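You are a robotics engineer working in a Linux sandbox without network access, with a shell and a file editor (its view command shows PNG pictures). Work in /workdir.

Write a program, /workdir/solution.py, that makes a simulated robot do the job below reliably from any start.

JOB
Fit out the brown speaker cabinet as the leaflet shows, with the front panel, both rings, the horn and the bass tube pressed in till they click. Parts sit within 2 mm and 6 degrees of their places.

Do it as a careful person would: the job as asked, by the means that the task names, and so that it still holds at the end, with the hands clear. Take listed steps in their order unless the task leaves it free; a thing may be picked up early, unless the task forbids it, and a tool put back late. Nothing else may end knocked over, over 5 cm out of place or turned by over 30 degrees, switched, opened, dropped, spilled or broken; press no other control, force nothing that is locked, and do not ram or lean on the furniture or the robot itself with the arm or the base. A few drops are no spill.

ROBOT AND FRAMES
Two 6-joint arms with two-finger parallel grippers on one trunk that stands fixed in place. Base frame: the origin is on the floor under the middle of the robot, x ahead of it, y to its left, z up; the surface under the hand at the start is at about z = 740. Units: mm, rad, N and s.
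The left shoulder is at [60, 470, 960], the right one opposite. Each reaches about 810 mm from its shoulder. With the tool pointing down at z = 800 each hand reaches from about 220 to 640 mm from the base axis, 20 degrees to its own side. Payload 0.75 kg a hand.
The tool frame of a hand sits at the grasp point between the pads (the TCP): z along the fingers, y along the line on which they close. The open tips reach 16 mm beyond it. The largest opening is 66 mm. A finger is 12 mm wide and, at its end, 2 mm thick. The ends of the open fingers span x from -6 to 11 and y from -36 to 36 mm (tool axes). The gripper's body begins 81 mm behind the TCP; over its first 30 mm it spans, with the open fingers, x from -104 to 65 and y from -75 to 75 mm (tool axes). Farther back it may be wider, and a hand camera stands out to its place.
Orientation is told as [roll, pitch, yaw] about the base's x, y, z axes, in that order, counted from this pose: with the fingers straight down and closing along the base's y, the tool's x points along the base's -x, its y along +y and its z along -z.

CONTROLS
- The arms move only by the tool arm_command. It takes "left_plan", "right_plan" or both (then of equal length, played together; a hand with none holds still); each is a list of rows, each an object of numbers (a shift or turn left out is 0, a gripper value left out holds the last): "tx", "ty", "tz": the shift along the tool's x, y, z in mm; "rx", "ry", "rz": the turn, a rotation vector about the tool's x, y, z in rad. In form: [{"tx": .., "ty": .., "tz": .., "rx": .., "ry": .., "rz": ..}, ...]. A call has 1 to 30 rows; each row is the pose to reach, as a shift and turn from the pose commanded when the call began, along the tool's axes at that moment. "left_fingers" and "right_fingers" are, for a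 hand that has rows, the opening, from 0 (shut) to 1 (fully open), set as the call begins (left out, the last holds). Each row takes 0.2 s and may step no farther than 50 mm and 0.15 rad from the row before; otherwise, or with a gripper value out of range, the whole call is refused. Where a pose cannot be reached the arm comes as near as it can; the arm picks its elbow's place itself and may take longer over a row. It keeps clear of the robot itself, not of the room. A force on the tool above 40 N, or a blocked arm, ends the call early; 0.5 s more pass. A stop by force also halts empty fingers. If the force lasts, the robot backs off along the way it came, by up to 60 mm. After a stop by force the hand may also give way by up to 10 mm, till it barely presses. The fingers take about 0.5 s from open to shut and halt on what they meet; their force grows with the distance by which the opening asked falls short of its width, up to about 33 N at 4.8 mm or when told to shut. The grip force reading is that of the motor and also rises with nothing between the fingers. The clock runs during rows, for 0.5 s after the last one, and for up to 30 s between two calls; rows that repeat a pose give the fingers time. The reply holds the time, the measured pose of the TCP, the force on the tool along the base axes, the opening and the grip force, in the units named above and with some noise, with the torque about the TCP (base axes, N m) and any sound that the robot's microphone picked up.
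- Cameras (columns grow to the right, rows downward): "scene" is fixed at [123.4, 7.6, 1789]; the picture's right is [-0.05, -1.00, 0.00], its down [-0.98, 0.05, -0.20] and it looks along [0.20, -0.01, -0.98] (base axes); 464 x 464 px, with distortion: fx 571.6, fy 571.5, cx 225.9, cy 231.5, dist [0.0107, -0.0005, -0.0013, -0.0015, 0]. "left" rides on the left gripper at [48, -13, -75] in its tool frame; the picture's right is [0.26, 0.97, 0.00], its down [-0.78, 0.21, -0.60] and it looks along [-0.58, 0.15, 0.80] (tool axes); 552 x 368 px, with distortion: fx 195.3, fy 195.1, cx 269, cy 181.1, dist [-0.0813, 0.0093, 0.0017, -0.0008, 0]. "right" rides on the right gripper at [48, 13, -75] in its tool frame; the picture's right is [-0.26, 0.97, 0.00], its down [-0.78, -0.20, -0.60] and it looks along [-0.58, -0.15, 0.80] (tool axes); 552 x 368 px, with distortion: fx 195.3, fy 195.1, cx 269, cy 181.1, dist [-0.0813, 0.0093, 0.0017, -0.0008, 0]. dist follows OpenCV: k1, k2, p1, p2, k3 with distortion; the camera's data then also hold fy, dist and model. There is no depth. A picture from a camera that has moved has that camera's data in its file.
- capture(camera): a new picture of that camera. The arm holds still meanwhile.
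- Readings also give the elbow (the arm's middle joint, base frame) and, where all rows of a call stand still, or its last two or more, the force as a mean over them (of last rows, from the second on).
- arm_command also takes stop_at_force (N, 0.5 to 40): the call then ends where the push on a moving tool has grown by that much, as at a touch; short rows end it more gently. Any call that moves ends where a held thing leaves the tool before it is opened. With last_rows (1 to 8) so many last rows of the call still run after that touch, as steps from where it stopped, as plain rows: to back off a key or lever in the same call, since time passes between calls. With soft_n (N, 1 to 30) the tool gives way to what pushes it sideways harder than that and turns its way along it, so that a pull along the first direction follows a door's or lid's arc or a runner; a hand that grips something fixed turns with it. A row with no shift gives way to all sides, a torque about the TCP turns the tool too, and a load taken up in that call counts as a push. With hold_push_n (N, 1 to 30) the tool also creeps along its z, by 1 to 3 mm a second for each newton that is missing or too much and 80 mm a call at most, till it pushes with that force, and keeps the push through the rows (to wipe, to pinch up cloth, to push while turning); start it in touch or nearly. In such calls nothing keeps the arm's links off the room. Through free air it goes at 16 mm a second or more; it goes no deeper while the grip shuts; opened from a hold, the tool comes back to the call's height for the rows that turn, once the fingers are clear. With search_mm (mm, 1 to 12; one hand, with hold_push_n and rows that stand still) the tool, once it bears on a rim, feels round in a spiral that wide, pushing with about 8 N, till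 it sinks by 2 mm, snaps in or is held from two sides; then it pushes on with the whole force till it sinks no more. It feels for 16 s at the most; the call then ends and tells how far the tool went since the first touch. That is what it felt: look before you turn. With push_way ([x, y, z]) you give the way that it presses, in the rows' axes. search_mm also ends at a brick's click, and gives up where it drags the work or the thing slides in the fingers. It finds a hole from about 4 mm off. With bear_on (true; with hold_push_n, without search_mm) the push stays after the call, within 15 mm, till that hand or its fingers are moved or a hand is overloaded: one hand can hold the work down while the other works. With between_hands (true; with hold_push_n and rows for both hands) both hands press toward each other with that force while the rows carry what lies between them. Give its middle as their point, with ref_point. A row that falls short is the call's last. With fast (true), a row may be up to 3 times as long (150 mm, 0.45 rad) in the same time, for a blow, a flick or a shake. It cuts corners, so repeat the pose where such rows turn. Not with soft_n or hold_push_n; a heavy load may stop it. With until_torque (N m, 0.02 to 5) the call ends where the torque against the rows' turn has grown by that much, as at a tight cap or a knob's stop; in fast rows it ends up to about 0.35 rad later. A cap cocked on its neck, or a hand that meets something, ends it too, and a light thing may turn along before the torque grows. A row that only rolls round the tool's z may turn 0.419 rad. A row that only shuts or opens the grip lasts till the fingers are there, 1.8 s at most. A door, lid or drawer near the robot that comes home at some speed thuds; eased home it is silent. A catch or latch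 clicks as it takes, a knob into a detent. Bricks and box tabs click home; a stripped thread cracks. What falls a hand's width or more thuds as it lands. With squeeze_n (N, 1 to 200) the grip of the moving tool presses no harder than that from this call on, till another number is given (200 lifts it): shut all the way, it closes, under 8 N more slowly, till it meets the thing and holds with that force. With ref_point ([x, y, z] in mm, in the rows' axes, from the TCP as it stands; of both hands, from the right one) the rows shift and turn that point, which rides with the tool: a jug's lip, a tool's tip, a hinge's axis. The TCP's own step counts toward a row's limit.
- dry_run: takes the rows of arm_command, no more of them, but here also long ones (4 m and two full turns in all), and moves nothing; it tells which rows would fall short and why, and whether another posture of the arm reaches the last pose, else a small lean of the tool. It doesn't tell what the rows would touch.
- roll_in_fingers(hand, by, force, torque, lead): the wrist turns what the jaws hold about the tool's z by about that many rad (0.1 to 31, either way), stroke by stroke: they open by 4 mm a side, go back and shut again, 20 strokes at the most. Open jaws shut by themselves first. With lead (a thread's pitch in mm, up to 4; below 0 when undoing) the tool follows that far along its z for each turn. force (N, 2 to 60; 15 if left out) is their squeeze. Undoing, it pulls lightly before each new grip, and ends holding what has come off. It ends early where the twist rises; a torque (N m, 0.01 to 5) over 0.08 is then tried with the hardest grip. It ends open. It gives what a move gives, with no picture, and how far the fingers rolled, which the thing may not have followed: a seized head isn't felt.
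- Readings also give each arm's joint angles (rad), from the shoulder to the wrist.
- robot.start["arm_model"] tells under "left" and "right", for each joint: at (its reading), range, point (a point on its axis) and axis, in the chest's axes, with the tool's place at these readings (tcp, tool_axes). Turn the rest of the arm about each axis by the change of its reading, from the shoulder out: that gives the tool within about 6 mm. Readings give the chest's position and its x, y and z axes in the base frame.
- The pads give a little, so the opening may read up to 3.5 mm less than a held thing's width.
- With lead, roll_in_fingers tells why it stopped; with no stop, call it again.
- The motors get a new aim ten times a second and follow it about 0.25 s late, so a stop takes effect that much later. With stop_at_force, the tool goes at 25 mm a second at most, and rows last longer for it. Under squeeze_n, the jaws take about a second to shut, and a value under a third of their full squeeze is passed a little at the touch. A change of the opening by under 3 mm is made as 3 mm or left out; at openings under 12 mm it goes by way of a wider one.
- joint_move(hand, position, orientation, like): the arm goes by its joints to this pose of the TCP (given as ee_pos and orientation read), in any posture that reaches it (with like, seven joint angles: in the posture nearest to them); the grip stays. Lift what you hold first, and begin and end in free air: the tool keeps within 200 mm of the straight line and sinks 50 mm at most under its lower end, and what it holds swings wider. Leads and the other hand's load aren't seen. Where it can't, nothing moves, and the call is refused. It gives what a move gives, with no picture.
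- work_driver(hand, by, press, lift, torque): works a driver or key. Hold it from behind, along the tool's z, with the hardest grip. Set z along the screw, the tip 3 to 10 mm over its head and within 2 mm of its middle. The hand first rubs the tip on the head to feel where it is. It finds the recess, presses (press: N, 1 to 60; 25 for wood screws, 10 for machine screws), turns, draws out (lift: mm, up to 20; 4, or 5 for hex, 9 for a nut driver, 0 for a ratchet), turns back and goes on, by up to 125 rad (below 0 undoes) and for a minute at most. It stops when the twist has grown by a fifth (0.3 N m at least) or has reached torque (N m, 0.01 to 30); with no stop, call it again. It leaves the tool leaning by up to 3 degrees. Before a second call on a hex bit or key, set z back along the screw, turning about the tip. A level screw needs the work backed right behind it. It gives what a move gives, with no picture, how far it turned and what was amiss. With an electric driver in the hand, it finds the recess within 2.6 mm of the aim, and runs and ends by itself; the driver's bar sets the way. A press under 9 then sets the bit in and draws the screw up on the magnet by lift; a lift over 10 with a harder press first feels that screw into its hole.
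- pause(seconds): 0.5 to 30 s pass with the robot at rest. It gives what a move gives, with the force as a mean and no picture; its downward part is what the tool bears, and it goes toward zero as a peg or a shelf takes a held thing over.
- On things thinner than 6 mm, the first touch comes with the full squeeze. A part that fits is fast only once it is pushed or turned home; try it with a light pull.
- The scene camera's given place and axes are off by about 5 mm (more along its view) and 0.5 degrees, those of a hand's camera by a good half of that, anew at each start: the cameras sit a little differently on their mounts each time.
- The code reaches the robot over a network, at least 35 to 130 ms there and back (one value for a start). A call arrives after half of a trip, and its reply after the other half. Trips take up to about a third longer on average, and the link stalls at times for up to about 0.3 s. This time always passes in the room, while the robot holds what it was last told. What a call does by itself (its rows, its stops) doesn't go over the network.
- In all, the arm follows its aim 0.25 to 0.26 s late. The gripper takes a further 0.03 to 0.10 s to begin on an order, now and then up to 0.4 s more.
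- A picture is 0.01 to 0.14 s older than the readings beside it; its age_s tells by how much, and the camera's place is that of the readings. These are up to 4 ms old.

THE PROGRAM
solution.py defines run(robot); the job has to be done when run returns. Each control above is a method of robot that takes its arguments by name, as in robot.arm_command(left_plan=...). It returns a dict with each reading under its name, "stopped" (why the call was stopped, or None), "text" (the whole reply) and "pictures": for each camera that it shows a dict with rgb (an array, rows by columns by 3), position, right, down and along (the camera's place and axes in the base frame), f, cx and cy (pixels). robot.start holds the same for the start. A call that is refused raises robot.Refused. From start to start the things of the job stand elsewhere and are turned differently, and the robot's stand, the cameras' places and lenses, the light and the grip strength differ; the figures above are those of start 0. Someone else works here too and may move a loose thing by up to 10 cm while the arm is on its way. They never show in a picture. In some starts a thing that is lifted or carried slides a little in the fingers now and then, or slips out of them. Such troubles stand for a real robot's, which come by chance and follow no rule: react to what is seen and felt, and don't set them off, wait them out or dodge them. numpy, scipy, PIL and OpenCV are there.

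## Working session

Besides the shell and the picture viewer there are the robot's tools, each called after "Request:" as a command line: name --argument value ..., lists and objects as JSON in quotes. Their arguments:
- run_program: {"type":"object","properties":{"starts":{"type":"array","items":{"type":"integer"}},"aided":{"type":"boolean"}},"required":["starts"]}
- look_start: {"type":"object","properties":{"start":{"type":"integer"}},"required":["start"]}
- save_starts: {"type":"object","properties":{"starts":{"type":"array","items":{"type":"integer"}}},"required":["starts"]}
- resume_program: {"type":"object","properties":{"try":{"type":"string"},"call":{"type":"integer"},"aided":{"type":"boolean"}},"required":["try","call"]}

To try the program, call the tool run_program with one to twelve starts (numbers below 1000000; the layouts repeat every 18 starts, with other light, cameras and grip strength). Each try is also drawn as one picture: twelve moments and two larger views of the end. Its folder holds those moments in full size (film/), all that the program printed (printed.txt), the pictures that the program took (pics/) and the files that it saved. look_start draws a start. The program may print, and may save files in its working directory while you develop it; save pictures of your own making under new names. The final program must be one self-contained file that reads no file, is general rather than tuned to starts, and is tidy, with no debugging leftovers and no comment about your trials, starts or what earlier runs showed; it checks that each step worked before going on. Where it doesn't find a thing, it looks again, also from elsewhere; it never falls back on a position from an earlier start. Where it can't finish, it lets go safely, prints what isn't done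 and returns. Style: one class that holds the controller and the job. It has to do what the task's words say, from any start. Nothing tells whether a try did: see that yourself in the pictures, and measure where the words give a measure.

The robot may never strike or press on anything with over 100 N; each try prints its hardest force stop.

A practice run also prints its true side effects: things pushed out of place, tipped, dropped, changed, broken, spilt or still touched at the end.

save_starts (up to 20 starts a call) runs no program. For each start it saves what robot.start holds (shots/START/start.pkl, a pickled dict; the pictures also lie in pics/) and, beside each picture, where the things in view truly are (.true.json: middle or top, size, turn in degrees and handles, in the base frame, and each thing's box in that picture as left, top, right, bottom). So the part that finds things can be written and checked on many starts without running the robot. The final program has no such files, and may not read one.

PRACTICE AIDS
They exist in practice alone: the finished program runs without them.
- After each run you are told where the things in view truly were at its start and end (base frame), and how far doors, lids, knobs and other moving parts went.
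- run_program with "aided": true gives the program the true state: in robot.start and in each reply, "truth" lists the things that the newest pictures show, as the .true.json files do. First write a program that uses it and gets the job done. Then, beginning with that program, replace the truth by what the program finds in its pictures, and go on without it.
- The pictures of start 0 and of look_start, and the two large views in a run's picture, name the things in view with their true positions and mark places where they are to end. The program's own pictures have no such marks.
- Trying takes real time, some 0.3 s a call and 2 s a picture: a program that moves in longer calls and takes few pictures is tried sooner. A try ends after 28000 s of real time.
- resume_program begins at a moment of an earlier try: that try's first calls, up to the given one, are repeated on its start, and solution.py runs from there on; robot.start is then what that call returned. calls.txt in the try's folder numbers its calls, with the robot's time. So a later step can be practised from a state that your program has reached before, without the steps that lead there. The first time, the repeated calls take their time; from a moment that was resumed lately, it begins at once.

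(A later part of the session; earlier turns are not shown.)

```bash
cd /workdir; cat src/10_geometry.py src/15_hand.py src/20_things.py
```

```text
"""Fit out the slim speaker cabinet as its leaflet shows.

Every thing is known by its shape.  The cameras find it by laying that shape's
edges and colours over the picture, and the cabinet and the fingertips serve as
the marks against which the arms are calibrated.  A part goes to its place in
one carry where an arm can do that, else by way of a free spot on the table.
Lengths are in mm and angles in rad; a pose is a 4 x 4 matrix.
"""
from functools import cache
from itertools import product
from types import SimpleNamespace as Record

import cv2
import numpy as np
from numpy.linalg import inv, norm
from scipy.optimize import least_squares
from scipy.spatial import ConvexHull
from scipy.spatial.transform import Rotation

# ---------------------------------------------------------------- poses

X, Y, Z = np.eye(3)
DEGREE = np.pi / 180
TABLE = 740.0
CLUTTER = 40.0
AMPLE = 25.0
WORKPLACE = (220, 720), (-540, 420)


def unit(vector):
    return vector / norm(vector, axis=-1, keepdims=True)


def turn(vector):
    return Rotation.from_rotvec(vector).as_matrix()


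def turn_vector(axes):
    return Rotation.from_matrix(axes).as_rotvec()


def turn_y(angle):
    cos, sin = np.cos(angle), np.sin(angle)
    return np.array([[cos, 0, sin], [0, 1, 0], [-sin, 0, cos]])


def turn_z(angle):
    cos, sin = np.cos(angle), np.sin(angle)
    return np.array([[cos, -sin, 0], [sin, cos, 0], [0, 0, 1]])


def frame(place=(0, 0, 0), axes=np.eye(3)):
    pose = np.eye(4)
    pose[:3, :3], pose[:3, 3] = axes, place
    return pose


def carry(pose, points):
    return points @ pose[:3, :3].T + pose[:3, 3]


def shifted(pose, shift):
    return frame(pose[:3, 3] + shift, pose[:3, :3])


def nudged(pose, step):
    """The pose after a step: a shift, and a turn about its own origin."""
    return frame(pose[:3, 3] + step[:3], turn(step[3:]) @ pose[:3, :3])


def step_between(first, second):
    return np.r_[second[:3, 3] - first[:3, 3], turn_vector(second[:3, :3] @ first[:3, :3].T)]


def heading(pose):
    return np.arctan2(pose[1, 0], pose[0, 0])


def levelled(pose, rest=np.eye(4)):
    """The nearest pose in which a thing that rests so is on the table."""
    base = pose @ inv(rest)
    return frame([*base[:2, 3], TABLE], turn_z(heading(base))) @ rest


def around(pose, reach):
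    return [(middle - reach, middle + reach) for middle in pose[:2, 3]]


def spread(shifts, degrees, axes=np.eye(3)):
    """How far a pose may be off: six steps of one standard deviation, as columns."""
    return np.kron(np.eye(2), axes) * np.r_[shifts, np.multiply(degrees, DEGREE)]


# ---------------------------------------------------------------- the arms

LINK, ELBOW_OFFSET, WRIST_TO_TCP, WRIST_REACH = 300.0, 59.55, 199.75, 596.0
JOINT_LOW = np.array([-2.9, -1.7, 0.52, -2.6, 0.22, -2.98])
JOINT_HIGH = np.array([2.9, 1.22, 2.9, 2.6, 2.15, 2.98])
JOINT_PLAY = np.array([5, 12, 8, 2.5, 3, 4.5]) * 1e-3
JOINT_SAG = np.array([0.3, 12, 12, 2.5, 4, 1.5]) * 1e-3
JOINT_SCATTER = np.array([0.4, 1.5, 1.6, 0.6, 1.2, 0.8]) * 1e-3
REVERSAL_ERROR = np.array([0.2, 2, 1, 0.4, 0.6, 0.3])
JOINT_STIFFNESS = np.array([280, 275, 250, 80, 90, 50]) * 1e3
STRAIGHT_DOWN = np.diag([-1.0, 1, -1])
FULL_OPENING = 66.0
STAND_CORNER = np.array([165, 0, 950])

# What calibration finds, and how large it may be: the offsets of all joints but the first, the camera's seat,
# the shoulder's height, and the place and heading of the cabinet that serves as the mark.
RIG_ERRORS = np.r_[np.multiply([0.5, 0.5, 2.2, 2.2, 2.2], DEGREE), 4, 4, 4, [0.3 * DEGREE] * 3, 1.5, 20, 20, 4 * DEGREE]


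def make_rig(hand, errors=0 * RIG_ERRORS):
    """An arm's geometry, with its errors given as shares of their usual sizes."""
    side, errors = 1 if hand == "right" else -1, errors * RIG_ERRORS
    axes = [[-0.256 * side, -0.776, -0.577], [0.967, -0.205 * side, -0.153 * side], [0, -0.597, 0.802]]
    mount = frame([48, 13 * side, -75], Rotation.from_matrix(axes).as_matrix())
    return Record(mirror=np.array([side, 1, 1, side, 1, side]), offsets=np.r_[0, errors[:5]],
                  mount=nudged(mount, errors[5:11]), shoulder=np.array([60, -470 * side, 960 + errors[11]]))


def chain(rig, joints):
    """The tool's pose at these joint readings, with a point and the axis of each joint."""
    swing, lift, bend, roll, pitch, spin = (joints + rig.offsets) * rig.mirror
    swung = turn_z(swing)
    elbow = rig.shoulder + swung @ turn_y(lift) @ [ELBOW_OFFSET, 0, LINK]
    forearm = swung @ turn_y(lift + bend)
    wrist = elbow + LINK * forearm[:, 2]
    rolled = forearm @ turn_z(roll)
    tool = rolled @ turn_y(pitch) @ turn_z(spin)
    points = np.array([rig.shoulder, rig.shoulder, elbow, wrist, wrist, wrist])
    axes = np.array([Z, swung[:, 1], swung[:, 1], forearm[:, 2], rolled[:, 1], tool[:, 2]])
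    return frame(wrist + WRIST_TO_TCP * tool[:, 2], tool), points, axes * rig.mirror[:, None]


def forward(rig, joints):
    return chain(rig, joints)[0]


def jacobian(rig, joints, point=(0, 0, 0)):
    """How a point that rides with the tool shifts and turns with each joint."""
    tool, points, axes = chain(rig, joints)
    return np.r_[np.cross(axes, carry(tool, np.array(point)) - points).T, axes.T]


def inverse(rig, tool):
    """The joint readings, elbow up, that bring the tool to a pose."""
    wrist = tool[:3, 3] - WRIST_TO_TCP * tool[:3, 2] - rig.shoulder
    upper, crook = np.hypot(LINK, ELBOW_OFFSET), np.arctan2(ELBOW_OFFSET, LINK)
    bend = np.arccos(np.clip((wrist @ wrist - upper**2 - LINK**2) / (2 * upper * LINK), -1, 1))
    swing = np.arctan2(wrist[1], wrist[0])
    lift = np.arctan2(norm(wrist[:2]), wrist[2])
    lift -= np.arctan2(LINK * np.sin(bend), upper + LINK * np.cos(bend))
    rest = (turn_z(swing) @ turn_y(lift + bend)).T @ tool[:3, :3]
    roll, spin = np.arctan2(rest[1, 2], rest[0, 2]), np.arctan2(rest[2, 1], -rest[2, 0])
    pitch = np.arccos(np.clip(rest[2, 2], -1, 1))
    return np.array([swing, lift - crook, bend + crook, roll, pitch, spin]) * rig.mirror - rig.offsets


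def joint_margin(rig, joints):
    """How far the joints stay from the ends of their travel."""
    return np.minimum(joints * rig.mirror - JOINT_LOW, JOINT_HIGH - joints * rig.mirror).min()


def drawn_in(rig, tool, by):
    """The pose moved toward the shoulder by so much, and farther if it is out of reach."""
    wrist = tool[:3, 3] - WRIST_TO_TCP * tool[:3, 2] - rig.shoulder
    out = norm(wrist[:2])
    by = max(min(by, out - 250), out - np.sqrt(max(WRIST_REACH**2 - wrist[2] ** 2, 1)), 0)
    return shifted(tool, -by * unit(wrist * [1, 1, 0]))


def eased(step, pace):
    """Shares of a step, one for each row, that start and stop softly."""
    count = int(1.5 * max(norm(step[:3]) / pace, norm(step[3:]) / 0.12) + 1.9)
    share = np.arange(1, count + 1) / count
    return share**2 * (3 - 2 * share)


def straight_path(rig, start, goal, pace=30):
    step = step_between(start, goal)
    return [inverse(rig, nudged(start, share * step)) for share in eased(step, pace)]


def joint_path(rig, start, goal, pace=38):
    first, last = inverse(rig, start), inverse(rig, goal)
    step = np.r_[goal[:3, 3] - start[:3, 3], np.abs(last - first).max(), 0, 0]
    return [first + share * (last - first) for share in eased(step, pace)]


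# ---------------------------------------------------------------- shapes


def block(x, y, z):
    return np.array(list(product(x, y, z)), float)


def round_points(radius, z, middle=(0, 0), count=24):
    angles = np.arange(count) * 2 * np.pi / count
    return np.c_[radius * np.cos(angles), radius * np.sin(angles), np.full(count, z)] + [*middle, 0]


def drum(radius, z, middle=(0, 0)):
    return np.vstack([round_points(radius, height, middle) for height in z])


def cone(radii, z):
    return np.vstack([round_points(radius, height) for radius, height in zip(radii, z)])


def revolved(section):
    """A hollow round body with this cross-section of radii and heights, as a list of convex pieces."""
    rims = [round_points(radius, z, count=16) for radius, z in section]
    return [np.vstack([rim[[k - 1, k]] for rim in rims]) for k in range(16)]


def collar(inner, outer, z):
    return revolved(product((inner * 1.02, outer), z))


def line(start, end, pitch=2.0):
    """An edge: rows of a point and the edge's direction there."""
    start, end = np.array(start, float), np.array(end, float)
    count = int(np.clip(norm(end - start) / pitch, 3, 50))
    points = start + (np.arange(count)[:, None] + 1) / (count + 1) * (end - start)
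    return np.c_[points, np.tile(unit(end - start), (count, 1))]


def rectangle(x, y, z):
    return [line((x[0], v, z), (x[1], v, z)) for v in y] + [line((u, y[0], z), (u, y[1], z)) for u in x]


def uprights(x, y, z):
    return [line((u, v, z[0]), (u, v, z[1])) for u, v in product(x, y)]


def box_edges(x, y, z):
    return rectangle(x, y, z[1]) + rectangle(x, y, z[0]) + uprights(x, y, z)


def carry_edge(pose, edge):
    return np.c_[carry(pose, edge[:, :3]), edge[:, 3:] @ pose[:3, :3].T]


def spots(x, y, z, count):
    return block(np.linspace(*x, count[0]), np.linspace(*y, count[1]), [z])


def bands(*rims, count=10):
    return np.vstack([round_points(radius, z, count=count) for radius, z in rims])


def circle(radius, z, middle=(0, 0)):
    points = round_points(radius, z, middle, int(np.clip(3 * radius, 24, 64)))
    return np.c_[points, unit(np.cross(Z, points - [*middle, 0]))]


def rod(radius, z, middle=(0, 0)):
    """A round wall, whose outline depends on where it is seen from."""
    return block([middle[0]], [middle[1]], z), radius


def shape(solids, edges=(), rods=(), paint=None, turns=1):
    """A thing's convex pieces, the edges that show on it, and spots of known colour.

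    It looks the same at so many turns about its z axis; 0 stands for a round thing.
    """
    faces = [np.unique(ConvexHull(solid).equations.round(4), axis=0) for solid in solids]
    corners = np.vstack(solids)
    return Record(planes=np.vstack(faces), starts=np.cumsum([0] + [len(f) for f in faces[:-1]]),
                  corners=corners[ConvexHull(corners).vertices], edges=list(edges), rods=rods,
                  low=corners.min(0), high=corners.max(0), radius=norm(corners[:, :2], axis=1).max(),
                  size=norm(corners, axis=1).max(), paint=paint or {}, turns=turns, solids=solids)


def merged(*members):
    """One shape made of several, each given with its pose."""
    solids, edges, rods, paint = [], [], [], {}
    for form, pose in members:
        solids += [carry(pose, solid) for solid in form.solids]
        edges += [carry_edge(pose, edge) for edge in form.edges]
        rods += [(carry(pose, ends), radius) for ends, radius in form.rods]
        for colour, points in form.paint.items():
            paint[colour] = np.vstack([*paint.get(colour, []), carry(pose, points)])
    return shape(solids, edges, rods, paint, members[0][0].turns)


def squashed(form, way, share):
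    return merged((form, frame(axes=np.eye(3) - (1 - share) * np.outer(way, way))))


def on_table(form, axes):
    """The pose in which a shape with these axes stands on the origin."""
    corners = form.corners @ axes.T
    return frame(-np.r_[(corners.min(0) + corners.max(0))[:2] / 2, corners[:, 2].min()], axes)


def footprint(form, pose):
    return cv2.convexHull(carry(pose, form.corners)[:, :2].astype(np.float32))[:, 0]


def distance(form, points):
    """How far each point lies outside a shape, at the least."""
    heights = points @ form.planes[:, :3].T + form.planes[:, 3]
    return np.maximum.reduceat(heights, form.starts, axis=1).min(1)


def gap(form, pose, points):
    """The least distance from points to a shape, as far as it is less than ample."""
    local = carry(inv(pose), points)
    near = local[((local > form.low - AMPLE) & (local < form.high + AMPLE)).all(1)]
    return distance(form, near).min(initial=AMPLE) if len(near) else AMPLE


def hidden(form, eye, points, margin):
    """Which points have the shape, grown by the margin, between them and the eye."""
    slope = (points - eye) @ form.planes[:, :3].T + 1e-9
    crossing = (margin - form.planes[:, :3] @ eye - form.planes[:, 3]) / slope
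    enter = np.maximum.reduceat(np.where(slope < 0, np.maximum(crossing, 0), 0), form.starts, axis=1)
    leave = np.minimum.reduceat(np.where(slope > 0, np.minimum(crossing, 1), 1), form.starts, axis=1)
    return (enter < leave).any(1)


def outline(form, eye):
    """The shape's edge points for this eye, and the number of the edge that each is on."""
    edges = list(form.edges)
    for (start, end), radius in form.rods:
        across = np.cross(unit(end - start), eye - start)
        cos = min(radius / (norm(across) + 1e-9), 1)
        across = unit(across + 1e-9)
        for sin in (np.sqrt(1 - cos**2), -np.sqrt(1 - cos**2)):
            offset = radius * (cos * np.cross(across, unit(end - start)) + sin * across)
            edges.append(line(start + offset, end + offset, 1.2))
    return np.vstack(edges), np.repeat(np.arange(len(edges)), [len(edge) for edge in edges])


# ---------------------------------------------------------------- the hand


@cache
def finger_shape(opening, hand):
    """Both fingers in the tool frame, with the edges that stand out in the hand's own camera."""
    sections = ((16, -2, 8.3, 0, 1.2), (-18, -14, 17.9, 3.7, 10.3), (-57, -28, 19.8, 8, 35))
    rims = [block((far, near), (inner, outer), [z]) for z, far, near, inner, outer in sections]
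    pieces = np.vstack(rims[:2]), np.vstack(rims[1:]), block((-20, 25.8), (9.1, 26.2), (-46.6, -72))
    solids, edges = [], []
    for side in (1, -1):
        marks = [line((-2.06, 0.05, 16), (-24.03, 6.12, -45)), line((-1.6, 0.05, 16.15), (7.9, 0.05, 16.15), 1.2)]
        if (side > 0) == (hand == "right"):
            marks.append(line((8.22, 1.15, 16), (14.48, 17.13, -18), 1.5))
        else:
            marks.append(line((8.34, 0.05, 16), (18.12, 3.43, -18), 1.5))
        solids += [(piece + Y * opening / 2) * [1, side, 1] for piece in pieces]
        edges += [(mark + np.r_[Y * opening / 2, 0, 0, 0]) * np.tile([1, side, 1], 2) for mark in marks]
    return shape(solids, edges)


@cache
def hand_points(opening):
    """Points all over the fingers, and points all over the gripper's body."""
    finger = []
    for z in (*np.arange(16, -20, -2.5), *np.arange(-22, -75, -6)):
        far, near, outer = (np.interp(-z, (-16, 18, 45, 54, 72), sizes) for sizes in
                            ((-3.5, -15, -24, -25, -26), (9, 19, 27, 37, 37), (2.5, 17, 27, 28, 28)))
        finger.append(block(np.linspace(far, near, 5), (opening / 2, opening / 2 + outer), [z]))
    parts = (((-35, 30), (-80, 80), (-81, -130)), ((30, 66), (-30, 30), (-74, -115)),
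             ((-110, -35), (-30, 30), (-92, -150)), ((-42, 42), (-42, 42), (-130, -240)))
    body = [block(*(np.linspace(*span, int(np.ptp(span) / 14) + 2) for span in part)) for part in parts]
    body = [points[((points == points.min(0)) | (points == points.max(0))).any(1)] for points in body]
    return np.vstack(finger + [points * [1, -1, 1] for points in finger]), np.vstack(body)


# ---------------------------------------------------------------- the things

# Brightness, redness and blueness against the table, and how much each varies.
COLOURS = {
    "brown": ((-0.45, 0.27, -0.14), (0.35, 0.1, 0.08)),
    "wood": ((-0.3, 0.18, -0.25), (0.5, 0.06, 0.08)),
    "black": ((-1.0, 0.01, -0.01), (0.36, 0.07, 0.09)),
    "grey": ((-0.53, 0, 0.05), (0.2, 0.05, 0.06)),
    "yellow": ((-0.03, 0.2, -0.8), (0.4, 0.08, 0.25)),
    "green": ((-0.35, -0.42, -0.3), (0.3, 0.16, 0.15)),
    "cream": ((0.27, 0.06, -0.23), (0.22, 0.05, 0.07)),
    "red": ((-0.7, 0.75, -0.02), (0.3, 0.22, 0.1)),
    "silver": ((0.15, 0.01, 0.02), (0.4, 0.05, 0.06)),
    "gold": ((0.1, 0.05, -0.12), (0.3, 0.06, 0.08)),
    "paper": ((0.23, 0.035, -0.01), (0.25, 0.05, 0.06)),
}

# The cabinet's x axis points to the end marked FOAM; a part's axes are the cabinet's when it is in its place.
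RIM, LEDGE, PANEL_TOP = 62.0, 56.0, 71.8
SLOTS = (-66.0, 35.0)
HOLES = ((-86.0, 12.2), (-37.0, 22.4), (14.0, 13.4), (65.0, 22.4))
LEAFLET_LEAN, LEAFLET_WIDTH, LEAFLET_DEPTH = 16 * DEGREE, 420.0, 120.0


def cabinet_shape():
    solids = [block((-116, 116), (-38, 38), (0, 8.1)), block((-42, 11.6), (-21.9, 21.9), (0, 18))]
    edges = box_edges((-116, 116), (-38, 38), (0.6, RIM)) + rectangle((-110, 110), (-32, 32), RIM)
    edges += rectangle((-108, 108), (-30, 30), RIM - 2) + rectangle((64.7, 78.9), (-20, 20), 8.35)
    edges += rectangle((-103, 103), (-30, 30), 8.1) + rectangle((-42, 11.6), (-21.9, 21.9), 18)
    wall = ((6, 0), (6, RIM), (0, RIM), (-2, RIM - 2), (-2, 0))
    for side in (1, -1):
        solids.append(np.array([(u, side * (32 + out), z) for u in (-116, 116) for out, z in wall]))
        solids.append(np.array([(side * (110 + out), v, z) for v in (-38, 38) for out, z in wall]))
        solids.append(block((103 * side, 116 * side), (-31, 31), (0, LEDGE)))
        edges.append(line((103 * side, -30, 55.5), (103 * side, 30, 55.5)))
        for slot, end in product(SLOTS, (1, -1)):
            rib = (slot + 3.4 * end, slot + 7.5 * end)
            solids.append(block(rib, (23.9 * side, 31 * side), (0, 52)))
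            edges += [line((u, 23.9 * side, 10), (u, 23.9 * side, 48), 4) for u in rib]
    paint = {"brown": spots((-110, 110), (-35, 35), RIM, (11, 2)), "wood": spots((-95, 55), (-14, 14), 18, (6, 3))}
    return shape(solids, edges, paint=paint)


def leaflet_shape():
    sheet = frame(axes=turn_y(LEAFLET_LEAN) @ [[0, 0, -1], [0, 1, 0], [1, 0, 0]])
    edges = rectangle((5, 306), (-210, 210), 0) + rectangle((30.4, 70.2), (-194.8, -73.6), 0)
    dark = np.array([(36, -90), (64, -90), (37, -142), (63, -142), (36, 30), (48, 0), (60, -35), (225, 125)])
    paint = {"yellow": block((44, 56), (-115, -168), [0]), "black": np.c_[dark, 0 * dark[:, 0]],
             "paper": block((22, 110, 195), (190, 60, -60, -190), [0])}
    return shape([carry(sheet, block((0, 306), (-210, 210), (-3, 0)))], [carry_edge(sheet, edge) for edge in edges],
                 paint={colour: carry(sheet, points) for colour, points in paint.items()})


def stand_shape():
    walls = [block((24 * side + 3.6 * end, 24 * side + 5.4 * end), (-24, 24), (0, 15.6))
             for side, end in product((1, -1), (1, -1))]
    edges = rectangle((-38, 38), (-24, 24), 4.5) + [line((x, -24, 15.5), (x, 24, 15.5)) for x in (-28, -20, 20, 28)]
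    return shape([block((-38, 38), (-24, 24), (0, 4.5)), *walls], edges + rectangle((-38, 38), (-24, 24), 0.6),
                 paint={"black": spots((-14, 14), (-18, 18), 4.5, (3, 4))}, turns=2)


def brace_shape():
    faces, ends = (-2.9, 2.9), (-29, 29)
    solids = [block(faces, (10 * side, 29 * side), (0, 46.5)) for side in (1, -1)]
    solids += [block(faces, ends, z) for z in ((0, 13.4), (33.4, 46.5))]
    holes = [carry_edge(frame((x, 0, 23.4), turn_y(np.pi / 2)), circle(11.2, 0)) for x in faces]
    paint = np.vstack([spots((0, 0), (-25, 25), 46.5, (1, 7)), block(faces, (-20, 20), (20, 40))])
    return shape(solids, box_edges(faces, ends, (0.7, 46.4)) + holes, paint={"wood": paint}, turns=2)


def foam_shape():
    size = (-18.5, 18.5), (-23.55, 23.55), (1.2, 34.7)
    paint = [spots((-14, 14), (-19, 19), z, (3, 4)) for z in size[2]]
    paint += [block(size[0], (-12, 12), (12, 24)), block((-9, 9), size[1], (12, 24))]
    return shape([block(*size)], box_edges(*size), paint={"cream": np.vstack(paint)}, turns=2)


def board_shape():
    capacitor, coil = frame((-14, 0, 7.25), turn(X * np.pi / 2)), (8, 0)
    solids = [block((-23.2, 23.2), (-18.2, 18.2), (0, 1)), drum(10.8, (0, 22), coil), drum(11.9, (20.5, 22), coil),
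              carry(capacitor, drum(5.05, (-12.9, 12.9)))]
    edges = rectangle((-23.2, 23.2), (-18.25, 18.25), 0.8) + [circle(11.86, 21.9, coil), circle(11.86, 2.3, coil)]
    edges += [carry_edge(capacitor, circle(5.05, end)) for end in (-12.9, 12.9)]
    rods = [rod(10.8, (4, 19), coil), (carry(capacitor, block([0], [0], (-12.9, 12.9))), 5.05)]
    paint = {"green": block((-20, -5, 8, 20), (-15.5, 15.5), (0, 1)), "yellow": spots((-14, -14), (-9, 9), 12.3, (1, 4)),
             "black": round_points(6, 22, coil, 4)}
    return shape(solids, edges, rods, paint)


def panel_shape():
    size = (-107.45, 107.45), (-29.55, 29.55), (0, 15.65)
    edges = box_edges(*size) + [circle(radius, 15.65, (u, 0)) for u, radius in HOLES]
    return shape([block(*size)], edges, paint={"grey": block((-100, -68, -8, 14, 36, 92), (-23, 23), [15.65])})


def woofer_shape():
    solids = [drum(25.85, (23.4, 24.1)), *collar(21, 25.7, (23.4, 29)), drum(16.1, (0, 11.5)),
              cone((12, 21.5), (11.5, 23.4))]
    edges = [circle(18.55, 28.6), circle(25.9, 29.3), circle(25.85, 23.4), circle(6.75, 24.2), circle(16.15, 0.6)]
    paint = {"yellow": round_points(13, 26.5, count=10), "black": bands((23, 29.3), (16.2, 6), (23.5, 23.4))}
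    return shape(solids, edges, [rod(16.15, (0.6, 11.5))], paint, turns=0)


def tweeter_shape():
    solids = [drum(15.8, (11.75, 17.5)), drum(12.6, (0, 11.75)), cone((7.7, 7.7, 6, 3), (17.5, 19, 21.6, 23))]
    edges = [circle(15.9, 17.5), circle(15.65, 11.3), circle(7.8, 18.7), circle(12.6, 1.4)]
    paint = {"black": bands((12, 17.5), (12.6, 5), (9, 0)), "gold": round_points(2.5, 23.1, count=3)}
    return shape(solids, edges, paint=paint, turns=0)


def ring_shape():
    edges = [circle(29.25, 10), circle(23.4, 10), circle(29.5, 0.6), circle(23.4, 6.8)]
    return shape(collar(23.4, 29.3, (6.8, 10)) + collar(26.5, 29.3, (0, 6.8)), edges,
                 paint={"silver": bands((26.3, 10), (29.3, 5), (28, 0))}, turns=0)


def horn_shape():
    edges = [circle(19.33, 14), circle(19.33, 0.6), circle(9.3, 8.45), circle(14.95, 14)]
    return shape(collar(15, 19.3, (0, 14)) + collar(9.3, 15, (8, 8.4)), edges, [rod(19.33, (0.6, 14))],
                 {"red": bands((16.5, 14), (19.3, 7), (17.5, 0))}, turns=0)


def tube_shape():
    solids = revolved(((9.4, 0), (9.9, 0), (11.55, 2.9), (11.55, 36.3), (9.4, 36.3)))
    solids += revolved(((9.4, 36.3), (15.85, 36.3), (15.85, 44), (13.3, 44), (9.4, 40)))
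    rims = ((15.85, 44), (15.85, 36.3), (9.2, 40.1), (13.1, 44), (9.4, 0), (11.55, 2.9))
    paint = bands((11.6, 8), (11.6, 19), (11.6, 30), (12, 43), count=7)
    return shape(solids, [circle(*rim) for rim in rims], [rod(11.55, (2.9, 36.3)), rod(15.85, (36.3, 44))],
                 {"black": paint}, turns=0)


FORMS = {"cabinet": cabinet_shape(), "leaflet": leaflet_shape(), "stand": stand_shape(), "brace": brace_shape(),
         "foam": foam_shape(), "board": board_shape(), "panel": panel_shape(), "woofer": woofer_shape(),
         "tweeter": tweeter_shape(), "ring": ring_shape(), "horn": horn_shape(), "tube": tube_shape()}


IN_STAND = [frame((x, 0, 5)) for x in (-24, 24)]
FORMS["rack"] = merged(*((FORMS["brace"], pose) for pose in IN_STAND), (FORMS["stand"], frame()))


def tipped(name, way, *angles):
    """Poses in which a part lies on the table, turned about a level axis by so many degrees."""
    return [on_table(FORMS[name], turn(way * angle * DEGREE)) for angle in angles]


# How a thing may rest, where that is not just upright on the table, and how else it may lie after a fall.
RESTS = {"tube": [shifted(*tipped("tube", Y, 84), -0.7 * Z), frame()], "brace": [frame(5 * Z), frame()]}
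TUMBLES = {"brace": tipped("brace", Y, 90), "foam": tipped("foam", X, 90) + tipped("foam", Y, 90),
           "board": tipped("board", X, 107, -107) + tipped("board", Y, 98, -121, 180),
           "panel": tipped("panel", X, 90, -90), "woofer": tipped("woofer", Y, 67.4, 180),
           "tweeter": tipped("tweeter", Y, 74.8, 154), "ring": tipped("ring", Y, 90, 180),
           "horn": tipped("horn", Y, 90, 180), "tube": tipped("tube", Y, 180)}

# The leaflet's steps: which part goes where in the cabinet.
STEPS = (("brace", SLOTS[0], 8.1), ("brace", SLOTS[1], 8.1), ("foam", 71.6, 8.1), ("board", -15.3, 18),
         ("panel", 0, LEDGE), ("tweeter", 14, 60), ("woofer", -37, 48.5), ("woofer", 65, 48.5),
         ("horn", 14, PANEL_TOP), ("ring", -37, PANEL_TOP), ("ring", 65, PANEL_TOP), ("tube", -86, 35.5))
CLICKING = "panel", "horn", "ring", "tube"


def thing(name, pose=None):
    rests = RESTS.get(name, [frame()])
    return Record(name=name, form=FORMS[name], pose=pose, rests=rests, rest=rests[0], falls=[], lost=False, tries=0)
```

```bash
cd /workdir; cat src/25_grasps.py src/30_vision.py src/35_calibration.py
```

```text
# ---------------------------------------------------------------- grasps

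FINGERTIP = np.array([3.0, 0, 16])
TILTS = [0] + [sign * tilt for tilt in (6, 12, 18, 24, 29, 34, 38, 42, 45, 48, 52) for sign in (1, -1)]
DETOUR = 7.0


def grasps(points, beyond, width, spins, tilts=TILTS, spare=(9, 7), squeeze=200, give=5, cost=0):
    """Ways to take a part, as poses of the tool in the part's frame.

    The pads meet it at a point, with the tips so far beyond that.  The tool is spun about the part's upright
    and tilted about the line on which the fingers close.  They open wider by the spares to take it and to let go.
    """
    taking, leaving = (min(width + extra, FULL_OPENING) for extra in spare)
    return [Record(tool=frame(point, turn_z(spin * DEGREE) @ turn_y(tilt * DEGREE) @ STRAIGHT_DOWN)
                   @ frame(beyond * Z - FINGERTIP), width=width, taking=taking, leaving=leaving, squeeze=squeeze,
                   give=give, cost=cost + 0.04 * norm(np.subtract(point, points[0])))
            for point, spin, tilt in product(points, spins, tilts)]


SOFTLY = {"spare": (10, 2), "squeeze": 6, "give": 14}
GRASPS = {
    "brace": grasps([(0, 0, 41), (0, 10, 41), (0, -10, 41)], 6, 6, [90], spare=(12, 9))
    + grasps([(0, 0, 43)], 7, 58.4, [0], cost=2),
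    "foam": grasps([(0, 0, 31), (0, 10, 31), (0, -10, 31)], 6, 38, [90], **SOFTLY)
    + grasps([(0, 0, 31)], 6, 48, [0], **SOFTLY),
    "board": grasps([(8, 0, 19)], 7, 23, range(0, 360, 30)),
    "panel": grasps([(0, 0, 12)], 8, 59, [0, 180], range(-24, 25, 6))
    + grasps([(-7, 0, 12)], 8, 18, [90, -90], range(-18, 19, 6), cost=3),
    "tweeter": grasps([(0, 0, 15)], 8.5, 31.6, [0]) + grasps([(0, 0, 15)], 4, 31.6, [0], cost=3),
    "woofer": grasps([(0, 0, 26.5)], 9, 51.7, [0]) + grasps([(0, 0, 26.5)], 4, 51.7, [0], cost=3),
    "horn": grasps([(0, 0, 9)], 6, 38.6, [0]) + grasps([(0, 0, 10)], 5, 38.6, [0], cost=1),
    "ring": grasps([(0, 0, 6)], 4, 58.6, [0]) + grasps([(0, 0, 7)], 4, 58.6, [0], cost=0.5),
    "tube": grasps([(0, 0, 40)], 8.5, 31.7, [0], [-84, -66, -58, -50, -42, -34, 0, 34, 42, 50, 58, 66, 84]),
}

# Where the fingertips push a part that is in its place but not home.
PUSHES = {name: grasps([(u, 0, FORMS[name].high[2])], 0, opening, spins, spare=(0, 0)) for name, u, opening, spins in (
    ("brace", 0, 30, [0]), ("foam", 0, 18, range(0, 180, 15)), ("board", 8, 8, range(0, 180, 30)),
    ("panel", -7, 38, [0]), ("tweeter", 0, 23, [0]), ("woofer", 0, 43, [0]), ("horn", 0, 31, [0]),
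    ("ring", 0, 50, [0]), ("tube", 0, 24, [0]))}

# How far above its place a part may be let go, and from how far above it it slides home if it catches.
DROPS = {"brace": (0, 16, 18, 21), "foam": (0, 2, 4, 7, 11, 15, 18), "panel": (3, 4), "tweeter": (2, 5, 7),
         "woofer": (2, 5, 8), "tube": (5, 7, 9)}
GUIDED = {"brace": 30, "tube": 22}

# How far above its place a part is clear of everything, and how far above it the fit gets tight.
HEIGHTS = {"brace": (54, 54), "foam": (54, 0), "board": (44, 5.5), "panel": (6, 6), "tweeter": (12, 12),
           "woofer": (24, 8), "horn": (12, 6), "ring": (6, 6), "tube": (37, 37)}


def alike(form, pose):
    """All the poses in which a shape looks as it does in this one."""
    count = form.turns or 24
    return [pose @ frame(axes=turn_z(2 * np.pi * k / count)) for k in range(count)]


def strain(rig, tool, rise):
    """How awkward it is for an arm to be at a pose and so far above it."""
    joints = inverse(rig, tool)
    margin = joint_margin(rig, joints)
    if margin > 0.02:
        margin = min(margin, joint_margin(rig, inverse(rig, shifted(tool, rise * Z))))
    return 4 * np.arccos(-tool[2, 2].clip(-1, 1)) ** 2 + 0.1 / margin + 0.05 * joints[5] ** 2 if margin > 0.02 else np.inf


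# ---------------------------------------------------------------- seeing

WAYS = 8


def make_view(picture, camera, error=0.3):
    """A picture with its edges sorted by direction, from a camera whose pose is off by some degrees of error."""
    image = cv2.GaussianBlur(picture["rgb"].astype(np.float32), (0, 0), 0.6)
    pale = image[(np.ptp(image, axis=2) < 0.25 * image.max(2)) & (image.min(2) > 70)]
    white = np.median(pale, axis=0) if len(pale) > 500 else np.full(3, 150.0)
    image = (image * (150 / white)).astype(np.float32)
    slopes = np.stack([cv2.Sobel(np.sqrt(image + 10), cv2.CV_32F, 1 - k, k) for k in (0, 1)])
    strongest = (slopes**2).sum(0).argmax(2)[None, :, :, None]
    across, down = np.take_along_axis(slopes, strongest, axis=3)[..., 0] * 100
    edges = cv2.Canny(across.astype(np.int16), down.astype(np.int16), 110, 190, L2gradient=True) > 0
    ways = np.arctan2(down, across) % np.pi * WAYS / np.pi
    near = [edges & (np.abs((ways - k + WAYS / 2) % WAYS - WAYS / 2) < 0.9) for k in range(WAYS)]
    gaps = np.stack([cv2.distanceTransform((~mask).astype(np.uint8), cv2.DIST_L2, 3) for mask in near])
    red, green, blue = np.moveaxis(np.log((image + 12) / 162), 2, 0)
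    tones = np.dstack([np.maximum(green, -1.3), red - green, blue - green])
    return Record(image=image, gaps=np.minimum(4 * gaps + 0.5, 255).astype(np.uint8), tones=tones.astype(np.float16),
                  lens=[picture[key] for key in ("f", "fy", "cx", "cy")], distortion=picture["dist"],
                  camera=camera, error=error, blockers=[])


def shaded(view):
    """The view with its colours made up for the shade that the hand casts on its load."""
    return Record(**{**vars(view), "tones": view.tones + np.float16([0.3, 0, 0])})


def project(view, points):
    """Where points fall in the picture, and which of them are inside it."""
    local = (points - view.camera[:3, 3]) @ view.camera[:3, :3]
    depth = np.maximum(local[..., 2], 1)
    x, y = local[..., 0] / depth, local[..., 1] / depth
    k1, k2, p1, p2, k3 = view.distortion
    fx, fy, cx, cy = view.lens
    square = np.minimum(x * x + y * y, 6)
    radial = 1 + square * (k1 + square * (k2 + square * k3))
    column = fx * (x * radial + 2 * p1 * x * y + p2 * (square + 2 * x * x)) + cx
    row = fy * (y * radial + 2 * p2 * x * y + p1 * (square + 2 * y * y)) + cy
    height, width = view.image.shape[:2]
    inside = (depth > 15) & (column > 3) & (column < width - 4) & (row > 3) & (row < height - 4)
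    return np.stack([column, row], -1), inside


def project_edges(view, points, directions):
    """As project, and with each edge's unit normal in the picture."""
    pixels, inside = project(view, points)
    along = project(view, points + 0.2 * directions)[0] - pixels
    return pixels, inside, unit(along[..., ::-1] * [-1, 1] + 1e-9)


def unhidden(view, points, others):
    """Which points the camera sees, past the fingers and past other things."""
    seen, eye = project(view, points)[1], view.camera[:3, 3]
    rays = unit(points - eye)
    for form, pose in [*view.blockers, *others]:
        close = seen & (norm(np.cross(rays, pose[:3, 3] - eye), axis=1) < form.size + 2)
        if close.any():
            into = inv(pose)
            seen[close] = ~hidden(form, carry(into, eye), carry(into, points[close]), 1.2)
    return seen


def in_sight(view, form, pose, points, others):
    """Which of a shape's points the camera sees, past the shape itself too."""
    seen = unhidden(view, carry(pose, points), others)
    seen[seen] = ~hidden(form, carry(inv(pose), view.camera[:3, 3]), points[seen], -0.35)
    return seen


def features(view, form, pose, others):
    """The edge points and the coloured spots of a shape that are in sight and tell something."""
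    edges, numbers = outline(form, carry(inv(pose), view.camera[:3, 3]))
    seen = in_sight(view, form, pose, edges[:, :3], others)
    edges, numbers = edges[seen], numbers[seen]
    pixels, _, normals = project_edges(view, carry(pose, edges[:, :3]), edges[:, 3:] @ pose[:3, :3].T)
    apart = pixels[:, None] - pixels
    crowded = (norm(apart, axis=2) < 5) & (np.abs((apart * normals).sum(2)) < 1.8)
    crowded &= (numbers[:, None] > numbers) & (np.abs(normals @ normals.T) > 0.8)
    paint = {colour: spots[in_sight(view, form, pose, spots, others)] for colour, spots in form.paint.items()}
    return edges[~crowded.any(1)], {colour: spots for colour, spots in paint.items() if len(spots)}


def likeness(tones, colour):
    middle, width = COLOURS[colour]
    return 1 / (1 + (((tones - middle) / width) ** 2).sum(-1) ** 2 / 25)


def lookup(pixels, inside):
    return tuple(np.where(inside, pixels[..., k] + 0.5, 0).astype(int) for k in (1, 0))


def colour_match(view, paint, axes, places):
    """For each of many poses, how well the picture has the paint's colours: 0 to 1."""
    shares, weights = [np.ones(len(places))], [1e-6]
    for colour, spots in paint.items():
        pixels, inside = project(view, spots @ axes.transpose(0, 2, 1) + places[:, None])
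        shares.append((likeness(view.tones[lookup(pixels, inside)], colour) * inside).mean(1))
        weights.append(np.sqrt(len(spots)))
    return np.average(shares, axis=0, weights=weights)


def edge_match(view, edges, axes, places, slack):
    """For each of many poses, the share of the edges that the picture has within the slack."""
    axes = axes.transpose(0, 2, 1)
    pixels, inside, normals = project_edges(view, edges[:, :3] @ axes + places[:, None], edges[:, 3:] @ axes)
    ways = np.round(np.arctan2(normals[..., 1], normals[..., 0]) * WAYS / np.pi).astype(int) % WAYS
    return (inside / (1 + (view.gaps[(ways, *lookup(pixels, inside))] / (4 * slack)) ** 2)).mean(1)


def edge_offsets(view, pixels, normals, reach):
    """How far along each normal the picture's edge lies, and whether there is one."""
    offsets = np.arange(-reach - 1, reach + 1.01, 0.5)
    profile = 0
    for aside in (-1, 0, 1):
        where = pixels + aside * normals[:, ::-1] * [-1, 1]
        where = (where[:, None] + offsets[:, None] * normals[:, None]).astype(np.float32)
        profile += cv2.remap(view.image, where, None, cv2.INTER_CUBIC, borderMode=cv2.BORDER_REPLICATE) / 3
    slope = norm(profile[:, 2:] - profile[:, :-2], axis=2)
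    before, here, after, offsets = slope[:, :-2], slope[:, 1:-1], slope[:, 2:], offsets[2:-2]
    peaks = np.where((here >= before) & (here > after), here, 0)
    best = np.arange(len(pixels)), (np.sqrt(peaks) * np.exp(-0.5 * (offsets / reach) ** 2)).argmax(1)
    bulge = np.minimum((before - 2 * here + after)[best], -1e-6)
    return offsets[best[1]] + np.clip(0.25 * (before - after)[best] / bulge, -0.5, 0.5), peaks[best] > 5


def fit(view, form, guess, doubt, others=(), start=None):
    """Pull a shape's edges onto the picture's.  Gives None where too little of it is in sight."""
    free = np.zeros(doubt.shape[1]) if start is None else start
    pose = nudged(guess, doubt @ free)
    edges, paint = features(view, form, pose, others)
    if len(edges) < 12:
        return None
    for reach in (2.5, 2, 1.5, 1.5):
        points = carry(pose, edges[:, :3])
        pixels, _, normals = project_edges(view, points, edges[:, 3:] @ pose[:3, :3].T)
        offsets, found = edge_offsets(view, pixels, normals, reach)
        pull = np.stack([((project(view, points + 0.05 * axis)[0] - pixels) * normals).sum(1) / 0.05
                         for axis in (X, Y, Z)], 1)
        slopes = np.c_[pull, np.cross(points - pose[:3, 3], pull)] @ doubt
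        change = np.zeros(len(free))
        for _ in range(5):
            misses = offsets - slopes @ change
            weighted = slopes.T * (found / (1 + (misses / (0.4 * reach)) ** 2) ** 2 / 0.6**2)
            certainty = weighted @ slopes + np.eye(len(free))
            change = np.linalg.solve(certainty, weighted @ offsets - free)
        free = free + change
        pose = nudged(guess, doubt @ free)
    on_edge = np.mean(found / (1 + (misses / 0.7) ** 4))
    colour = colour_match(view, paint, pose[None, :3, :3], pose[None, :3, 3])[0]
    return Record(pose=pose, quality=on_edge * (0.3 + 0.7 * colour), count=len(edges), surprise=norm(free),
                  covariance=doubt @ inv(certainty) @ doubt.T, on_edge=on_edge, colour=colour)


def thinned(rows, count):
    return rows[:: -(-len(rows) // count)]


def find(view, form, guess, doubt, others=()):
    """Search around a guess for a shape, coarse to fine, and fit the best few candidates."""
    edges, paint = features(view, form, guess, others)
    if len(edges) < 12:
        return None
    edges, paint = thinned(edges, 120), {colour: thinned(spots, 16) for colour, spots in paint.items()}
    pixels = project(view, carry(guess, edges[:, :3]))[0]
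    moved = [project(view, carry(nudged(guess, step), edges[:, :3]))[0] - pixels for step in doubt.T]
    size = np.sqrt((np.array(moved) ** 2).sum((0, 2)).mean())
    chance = np.random.default_rng(0)
    best = np.zeros((1, doubt.shape[1]))
    for scale, count in ((1.3, 2000), (0.3, 900), (0.1, 600)):
        if size * scale < 0.7:
            break
        tried = np.vstack([best, best[np.arange(count) % len(best)] + scale * chance.normal(size=(count, len(best.T)))])
        steps = tried @ doubt.T
        axes, places = turn(steps[:, 3:]) @ guess[:3, :3], guess[:3, 3] + steps[:, :3]
        score = edge_match(view, edges, axes, places, 0.8 + 0.15 * size * scale)
        score *= (0.3 + 0.7 * colour_match(view, paint, axes, places)) / (1 + 0.004 * (tried**2).sum(1))
        best = tried[np.argsort(-score)[:30]]
    starts = []
    for start in [*best, 0 * best[0]]:
        if all(norm(np.tensordot(start - other, moved, 1), axis=1).mean() > 1.5 for other in starts):
            starts.append(start)
    fits = [fit(view, form, guess, doubt, others, start) for start in starts[:4] + starts[4:][-1:]]
    return max(filter(None, fits), key=lambda found: found.quality - 0.003 * found.surprise**2, default=None)


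def likely_places(view, form, rest, area, headings):
    """Scatter a resting shape over the places that have its first colour, and breed the poses that match."""
    above = carry(inv(rest), 1000 * Z - 300 * X)
    edges = outline(form, above)[0]
    edges = thinned(edges[~hidden(form, above, edges[:, :3], -0.35)], 70)
    paint = {colour: spots[~hidden(form, above, spots, -0.35)] for colour, spots in form.paint.items()}
    paint = {colour: thinned(spots, 12) for colour, spots in paint.items() if len(spots)}
    colour, spots = next(iter(paint.items()))
    spots = carry(rest, spots)
    cells = np.meshgrid(*(np.arange(*span, 2.0) for span in area), TABLE + spots[:, 2].mean())
    cells = np.stack(cells, -1).reshape(-1, 3)
    pixels, inside = project(view, cells)
    odds = inside * likeness(view.tones[lookup(pixels, inside)], colour) ** 2
    if odds.sum() < 1:
        return []
    chance = np.random.default_rng(0)
    angles = chance.uniform(-headings, headings, 12000)
    places = cells[chance.choice(len(cells), len(angles), p=odds / odds.sum())]
    places -= (turn(angles[:, None] * Z) @ spots[chance.choice(len(spots), len(angles)), :, None])[..., 0]
    places[:, 2] = TABLE
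    for blur in (4, 2.5, 1.5):
        axes = turn(angles[:, None] * Z)
        poses = axes @ rest[:3, :3], places + axes @ rest[:3, 3]
        slack = 0.6 + blur * view.lens[0] / norm(places - view.camera[:3, 3], axis=1)[:, None]
        scores = [edge_match(view, edges, *batch) * (0.15 + colour_match(view, paint, *batch[:2]))
                  for batch in zip(*(np.array_split(values, 12) for values in (*poses, slack)))]
        order = np.argsort(-np.concatenate(scores))
        kinds = np.c_[places[order, :2] / 25, angles[order]] // 1
        best = order[np.sort(np.unique(kinds, axis=0, return_index=True)[1])[:60]]
        jitter = chance.normal(size=(60, len(best), 3)) * blur * (np.arange(60) > 0)[:, None, None]
        places = (places[best] + jitter * [1, 1, 0]).reshape(-1, 3)
        angles = (angles[best] + 1.5 * jitter[..., 2] / form.radius).ravel()
    return [frame(place, turn_z(angle)) for place, angle in zip(places[:len(best)], angles)]


def search(view, form, rest, area, others=(), count=3, headings=np.pi):
    """Search an area of the table for a shape that rests so.  Gives the likely places, fitted, the best first."""
    turns = form.turns if abs(rest[2, 2]) > 0.9 else 1
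    guesses, fits = [], []
    for guess in likely_places(view, form, rest, area, headings * (turns > 0)):
        if len(guesses) < count and all(norm(guess[:3, 3] - other[:3, 3]) > 15 for other in guesses):
            guesses.append(guess)
    for guess, half in product(guesses, (0, np.pi)[:1 + (turns == 1 and headings > 2)]):
        ray = guess[:3, 3] - view.camera[:3, 3]
        doubt = spread([2.5, 2.5, 1], [view.error, view.error, min(120 / form.radius, 8) * (turns > 0)])
        doubt = np.c_[doubt, np.r_[ray * view.error * DEGREE / unit(ray)[2], 0, 0, 0]]
        fits.append(find(view, form, guess @ frame(axes=turn_z(half)) @ rest, doubt, others))
    return sorted(filter(None, fits), key=lambda found: -found.quality)


def spin_free(doubt, form, pose):
    """The doubt without the turn of a round thing about its own axis, which doesn't show."""
    axis = np.r_[0, 0, 0, pose[:3, 2]] * (not form.turns)
    return doubt - np.outer(axis, axis @ doubt)


def resting_doubt(item, slack):
    """How far a thing at rest may be off, if its place is known within the slack."""
    if item.rest is None:
        return spin_free(spread([slack / 2] * 3, [slack] * 3), item.form, item.pose)
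    round_about_upright = not item.form.turns and abs(item.rest[2, 2]) > 0.9
    return spread([slack, slack, 1.5], [0.4, 0.4, 0 if round_about_upright else 40 * slack / item.form.radius + 0.5])


def find_simplest(view, form, cases, others, margin=0.05):
    """Try guesses with their doubts in turn: a later one counts only if it leaves clearly less unexplained.

    Gives the shape's pose, or None, and the number of the case.
    """
    best, number = Record(quality=0.42 - margin, pose=None), 0
    for k, (guess, doubt) in enumerate(cases):
        needed = best.quality + margin if k < 2 else max(0.45 + 0.55 * best.quality, best.quality + margin)
        if needed < (0.97 if k < 2 else 0.82):
            found = find(view, form, guess, spin_free(doubt, form, guess), others)
            if found and found.quality > needed:
                best, number = found, k
    return best.pose, number


def find_in_all(views, form, guess, doubt, others=()):
    """Find a shape in every view that shows it.  Gives the mean pose, and the mean quality of the fits."""
    fits = list(filter(None, (find(view, form, guess, doubt, others) for view in views)))
    good = [found for found in fits if found.quality > 0.5]
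    if not good:
        return Record(pose=guess, quality=0)
    weights = [inv(found.covariance + spread([0.5] * 3, [0.2] * 3) ** 2) for found in good]
    pulls = [weight @ step_between(guess, found.pose) for weight, found in zip(weights, good)]
    quality = np.average([found.quality for found in fits], weights=[found.count for found in fits])
    return Record(pose=nudged(guess, np.linalg.solve(sum(weights), sum(pulls))), quality=quality)


def table_edge(views, nearest):
    """The x of the table's front edge between the arms, given that of the nearest thing on it."""
    xs, angles = block(np.arange(nearest - 150, nearest), np.arange(-4, 4.1, 0.5) * DEGREE, [0]).T[:2]
    lines = turn(angles[:, None] * Z), np.outer(xs, X) + TABLE * Z
    support = sum(edge_match(view, line((0, -250, 0), (0, 250, 0), 10), *lines, 1.2) for view in views)
    return xs[support > 0.8 * support.max()].max() if support.max() > 1.2 else nearest - 25


# ---------------------------------------------------------------- calibration


def corrected(cabinet, errors):
    x, y, angle = (errors * RIG_ERRORS)[-3:]
    return nudged(cabinet, np.array([x, y, 0, 0, 0, angle]))


def expected(hand, errors, joints, cabinet):
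    """The cabinet's pose in the camera's frame at these joint readings; with none, that of the fingers."""
    rig = make_rig(hand, errors)
    return inv(rig.mount) if joints is None else inv(forward(rig, joints) @ rig.mount) @ corrected(cabinet, errors)


def sensitivity(hand, errors, joints, cabinet):
    pose = expected(hand, errors, joints, cabinet)
    return np.array([step_between(pose, expected(hand, errors + step, joints, cabinet))
                     for step in np.eye(len(errors)) * 0.01]).T / 0.01


def root(covariance):
    sizes, ways = np.linalg.eigh(covariance)
    return ways * np.sqrt(np.maximum(sizes, 0))


def most_telling(hand, poses, cabinet, count):
    """Of many viewpoints, the few that tell most about an arm's errors."""
    rig, gains = make_rig(hand), []
    for pose in poses:
        away = norm(pose[:3, 3] - cabinet[:3, 3]) / 100 + 0.7
        slopes = sensitivity(hand, 0 * RIG_ERRORS, inverse(rig, pose), cabinet)
        slopes /= np.repeat([0.3 * away, 0.1 * DEGREE * away], 3)[:, None]
        gains.append(slopes.T @ slopes)
    certainty, chosen = np.eye(len(RIG_ERRORS)), []
    for _ in range(min(count, len(poses))):
        best = max(set(range(len(poses))) - set(chosen), key=lambda k: np.linalg.slogdet(certainty + gains[k])[1])
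        chosen.append(best)
        certainty = certainty + gains[best]
    return sorted((poses[k] for k in chosen), key=lambda pose: inverse(rig, pose)[5])


def label_end(views):
    """+1 if the pale label lies where the cabinet's shape has it, -1 if at the other end.

    The views come with the cabinet's pose in each.
    """
    ends = [], []
    for (view, pose), k in product(views, (0, 1)):
        points = spots((66, 77), (-19, 19), 8.4, (4, 12)) * [1 - 2 * k, 1, 1]
        points = points[in_sight(view, FORMS["cabinet"], pose, points, ())]
        ends[k].extend(view.tones[lookup(*project(view, carry(pose, points)))] @ [0, -1, 1])
    return -1 if all(ends) and np.mean(ends[1]) > np.mean(ends[0]) else 1


def solve_calibration(hand, shots, opening, cabinet):
    """Find fingers and cabinet in each shot and fit the arm's errors to that, with ever narrower searches.

    Gives the arm's geometry, the cabinet's pose and the number of views of it that agree with them.
    """
    errors, fingers = 0 * RIG_ERRORS, finger_shape(opening, hand)
    unknown, unsteady = np.eye(len(errors)), spread([0.4] * 3, [0.15] * 3) ** 2

    def misses(errors):
        return np.array([weight @ step_between(expected(hand, errors, joints, cabinet), pose)
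                         for joints, pose, weight in sightings]).reshape(-1, 6)

    for used, caution, width in ((shots[:1], 1, 0.1), (shots, 4, 0.15), (shots, 4, 0.03), (shots, 4, 0)):
        sightings = []
        for shot, form in product(used, (fingers, FORMS["cabinet"])):
            joints = None if form is fingers else shot.joints
            slopes = sensitivity(hand, errors, joints, cabinet)
            doubt = root(slopes @ unknown @ slopes.T + 9 * unsteady)
            found = find(shot.view, form, expected(hand, errors, joints, cabinet), doubt)
            if found and form is fingers:
                shot.view.blockers = [(fingers, found.pose)]
            if found and found.quality > 0.4:
                sightings.append((joints, found.pose, inv(root(found.covariance + unsteady))))
        for scale in (20, 6, 3):
            trust = 1 / np.hypot(1, norm(misses(errors), axis=1, keepdims=True) / scale)
            solution = least_squares(lambda errors: np.r_[(trust * misses(errors)).ravel(), errors], errors, max_nfev=4)
            errors = solution.x
        unknown = caution * inv(solution.jac.T @ solution.jac) + width**2 * np.eye(len(errors))
        way = label_end([(shot.view, expected(hand, errors, shot.joints, cabinet)) for shot in used])
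        cabinet = cabinet * [way, way, 1, 1]
    agreeing = [norm(miss) < 3.5 for miss, sighting in zip(misses(errors), sightings) if sighting[0] is not None]
    return make_rig(hand, errors), corrected(cabinet, errors), sum(agreeing)
```

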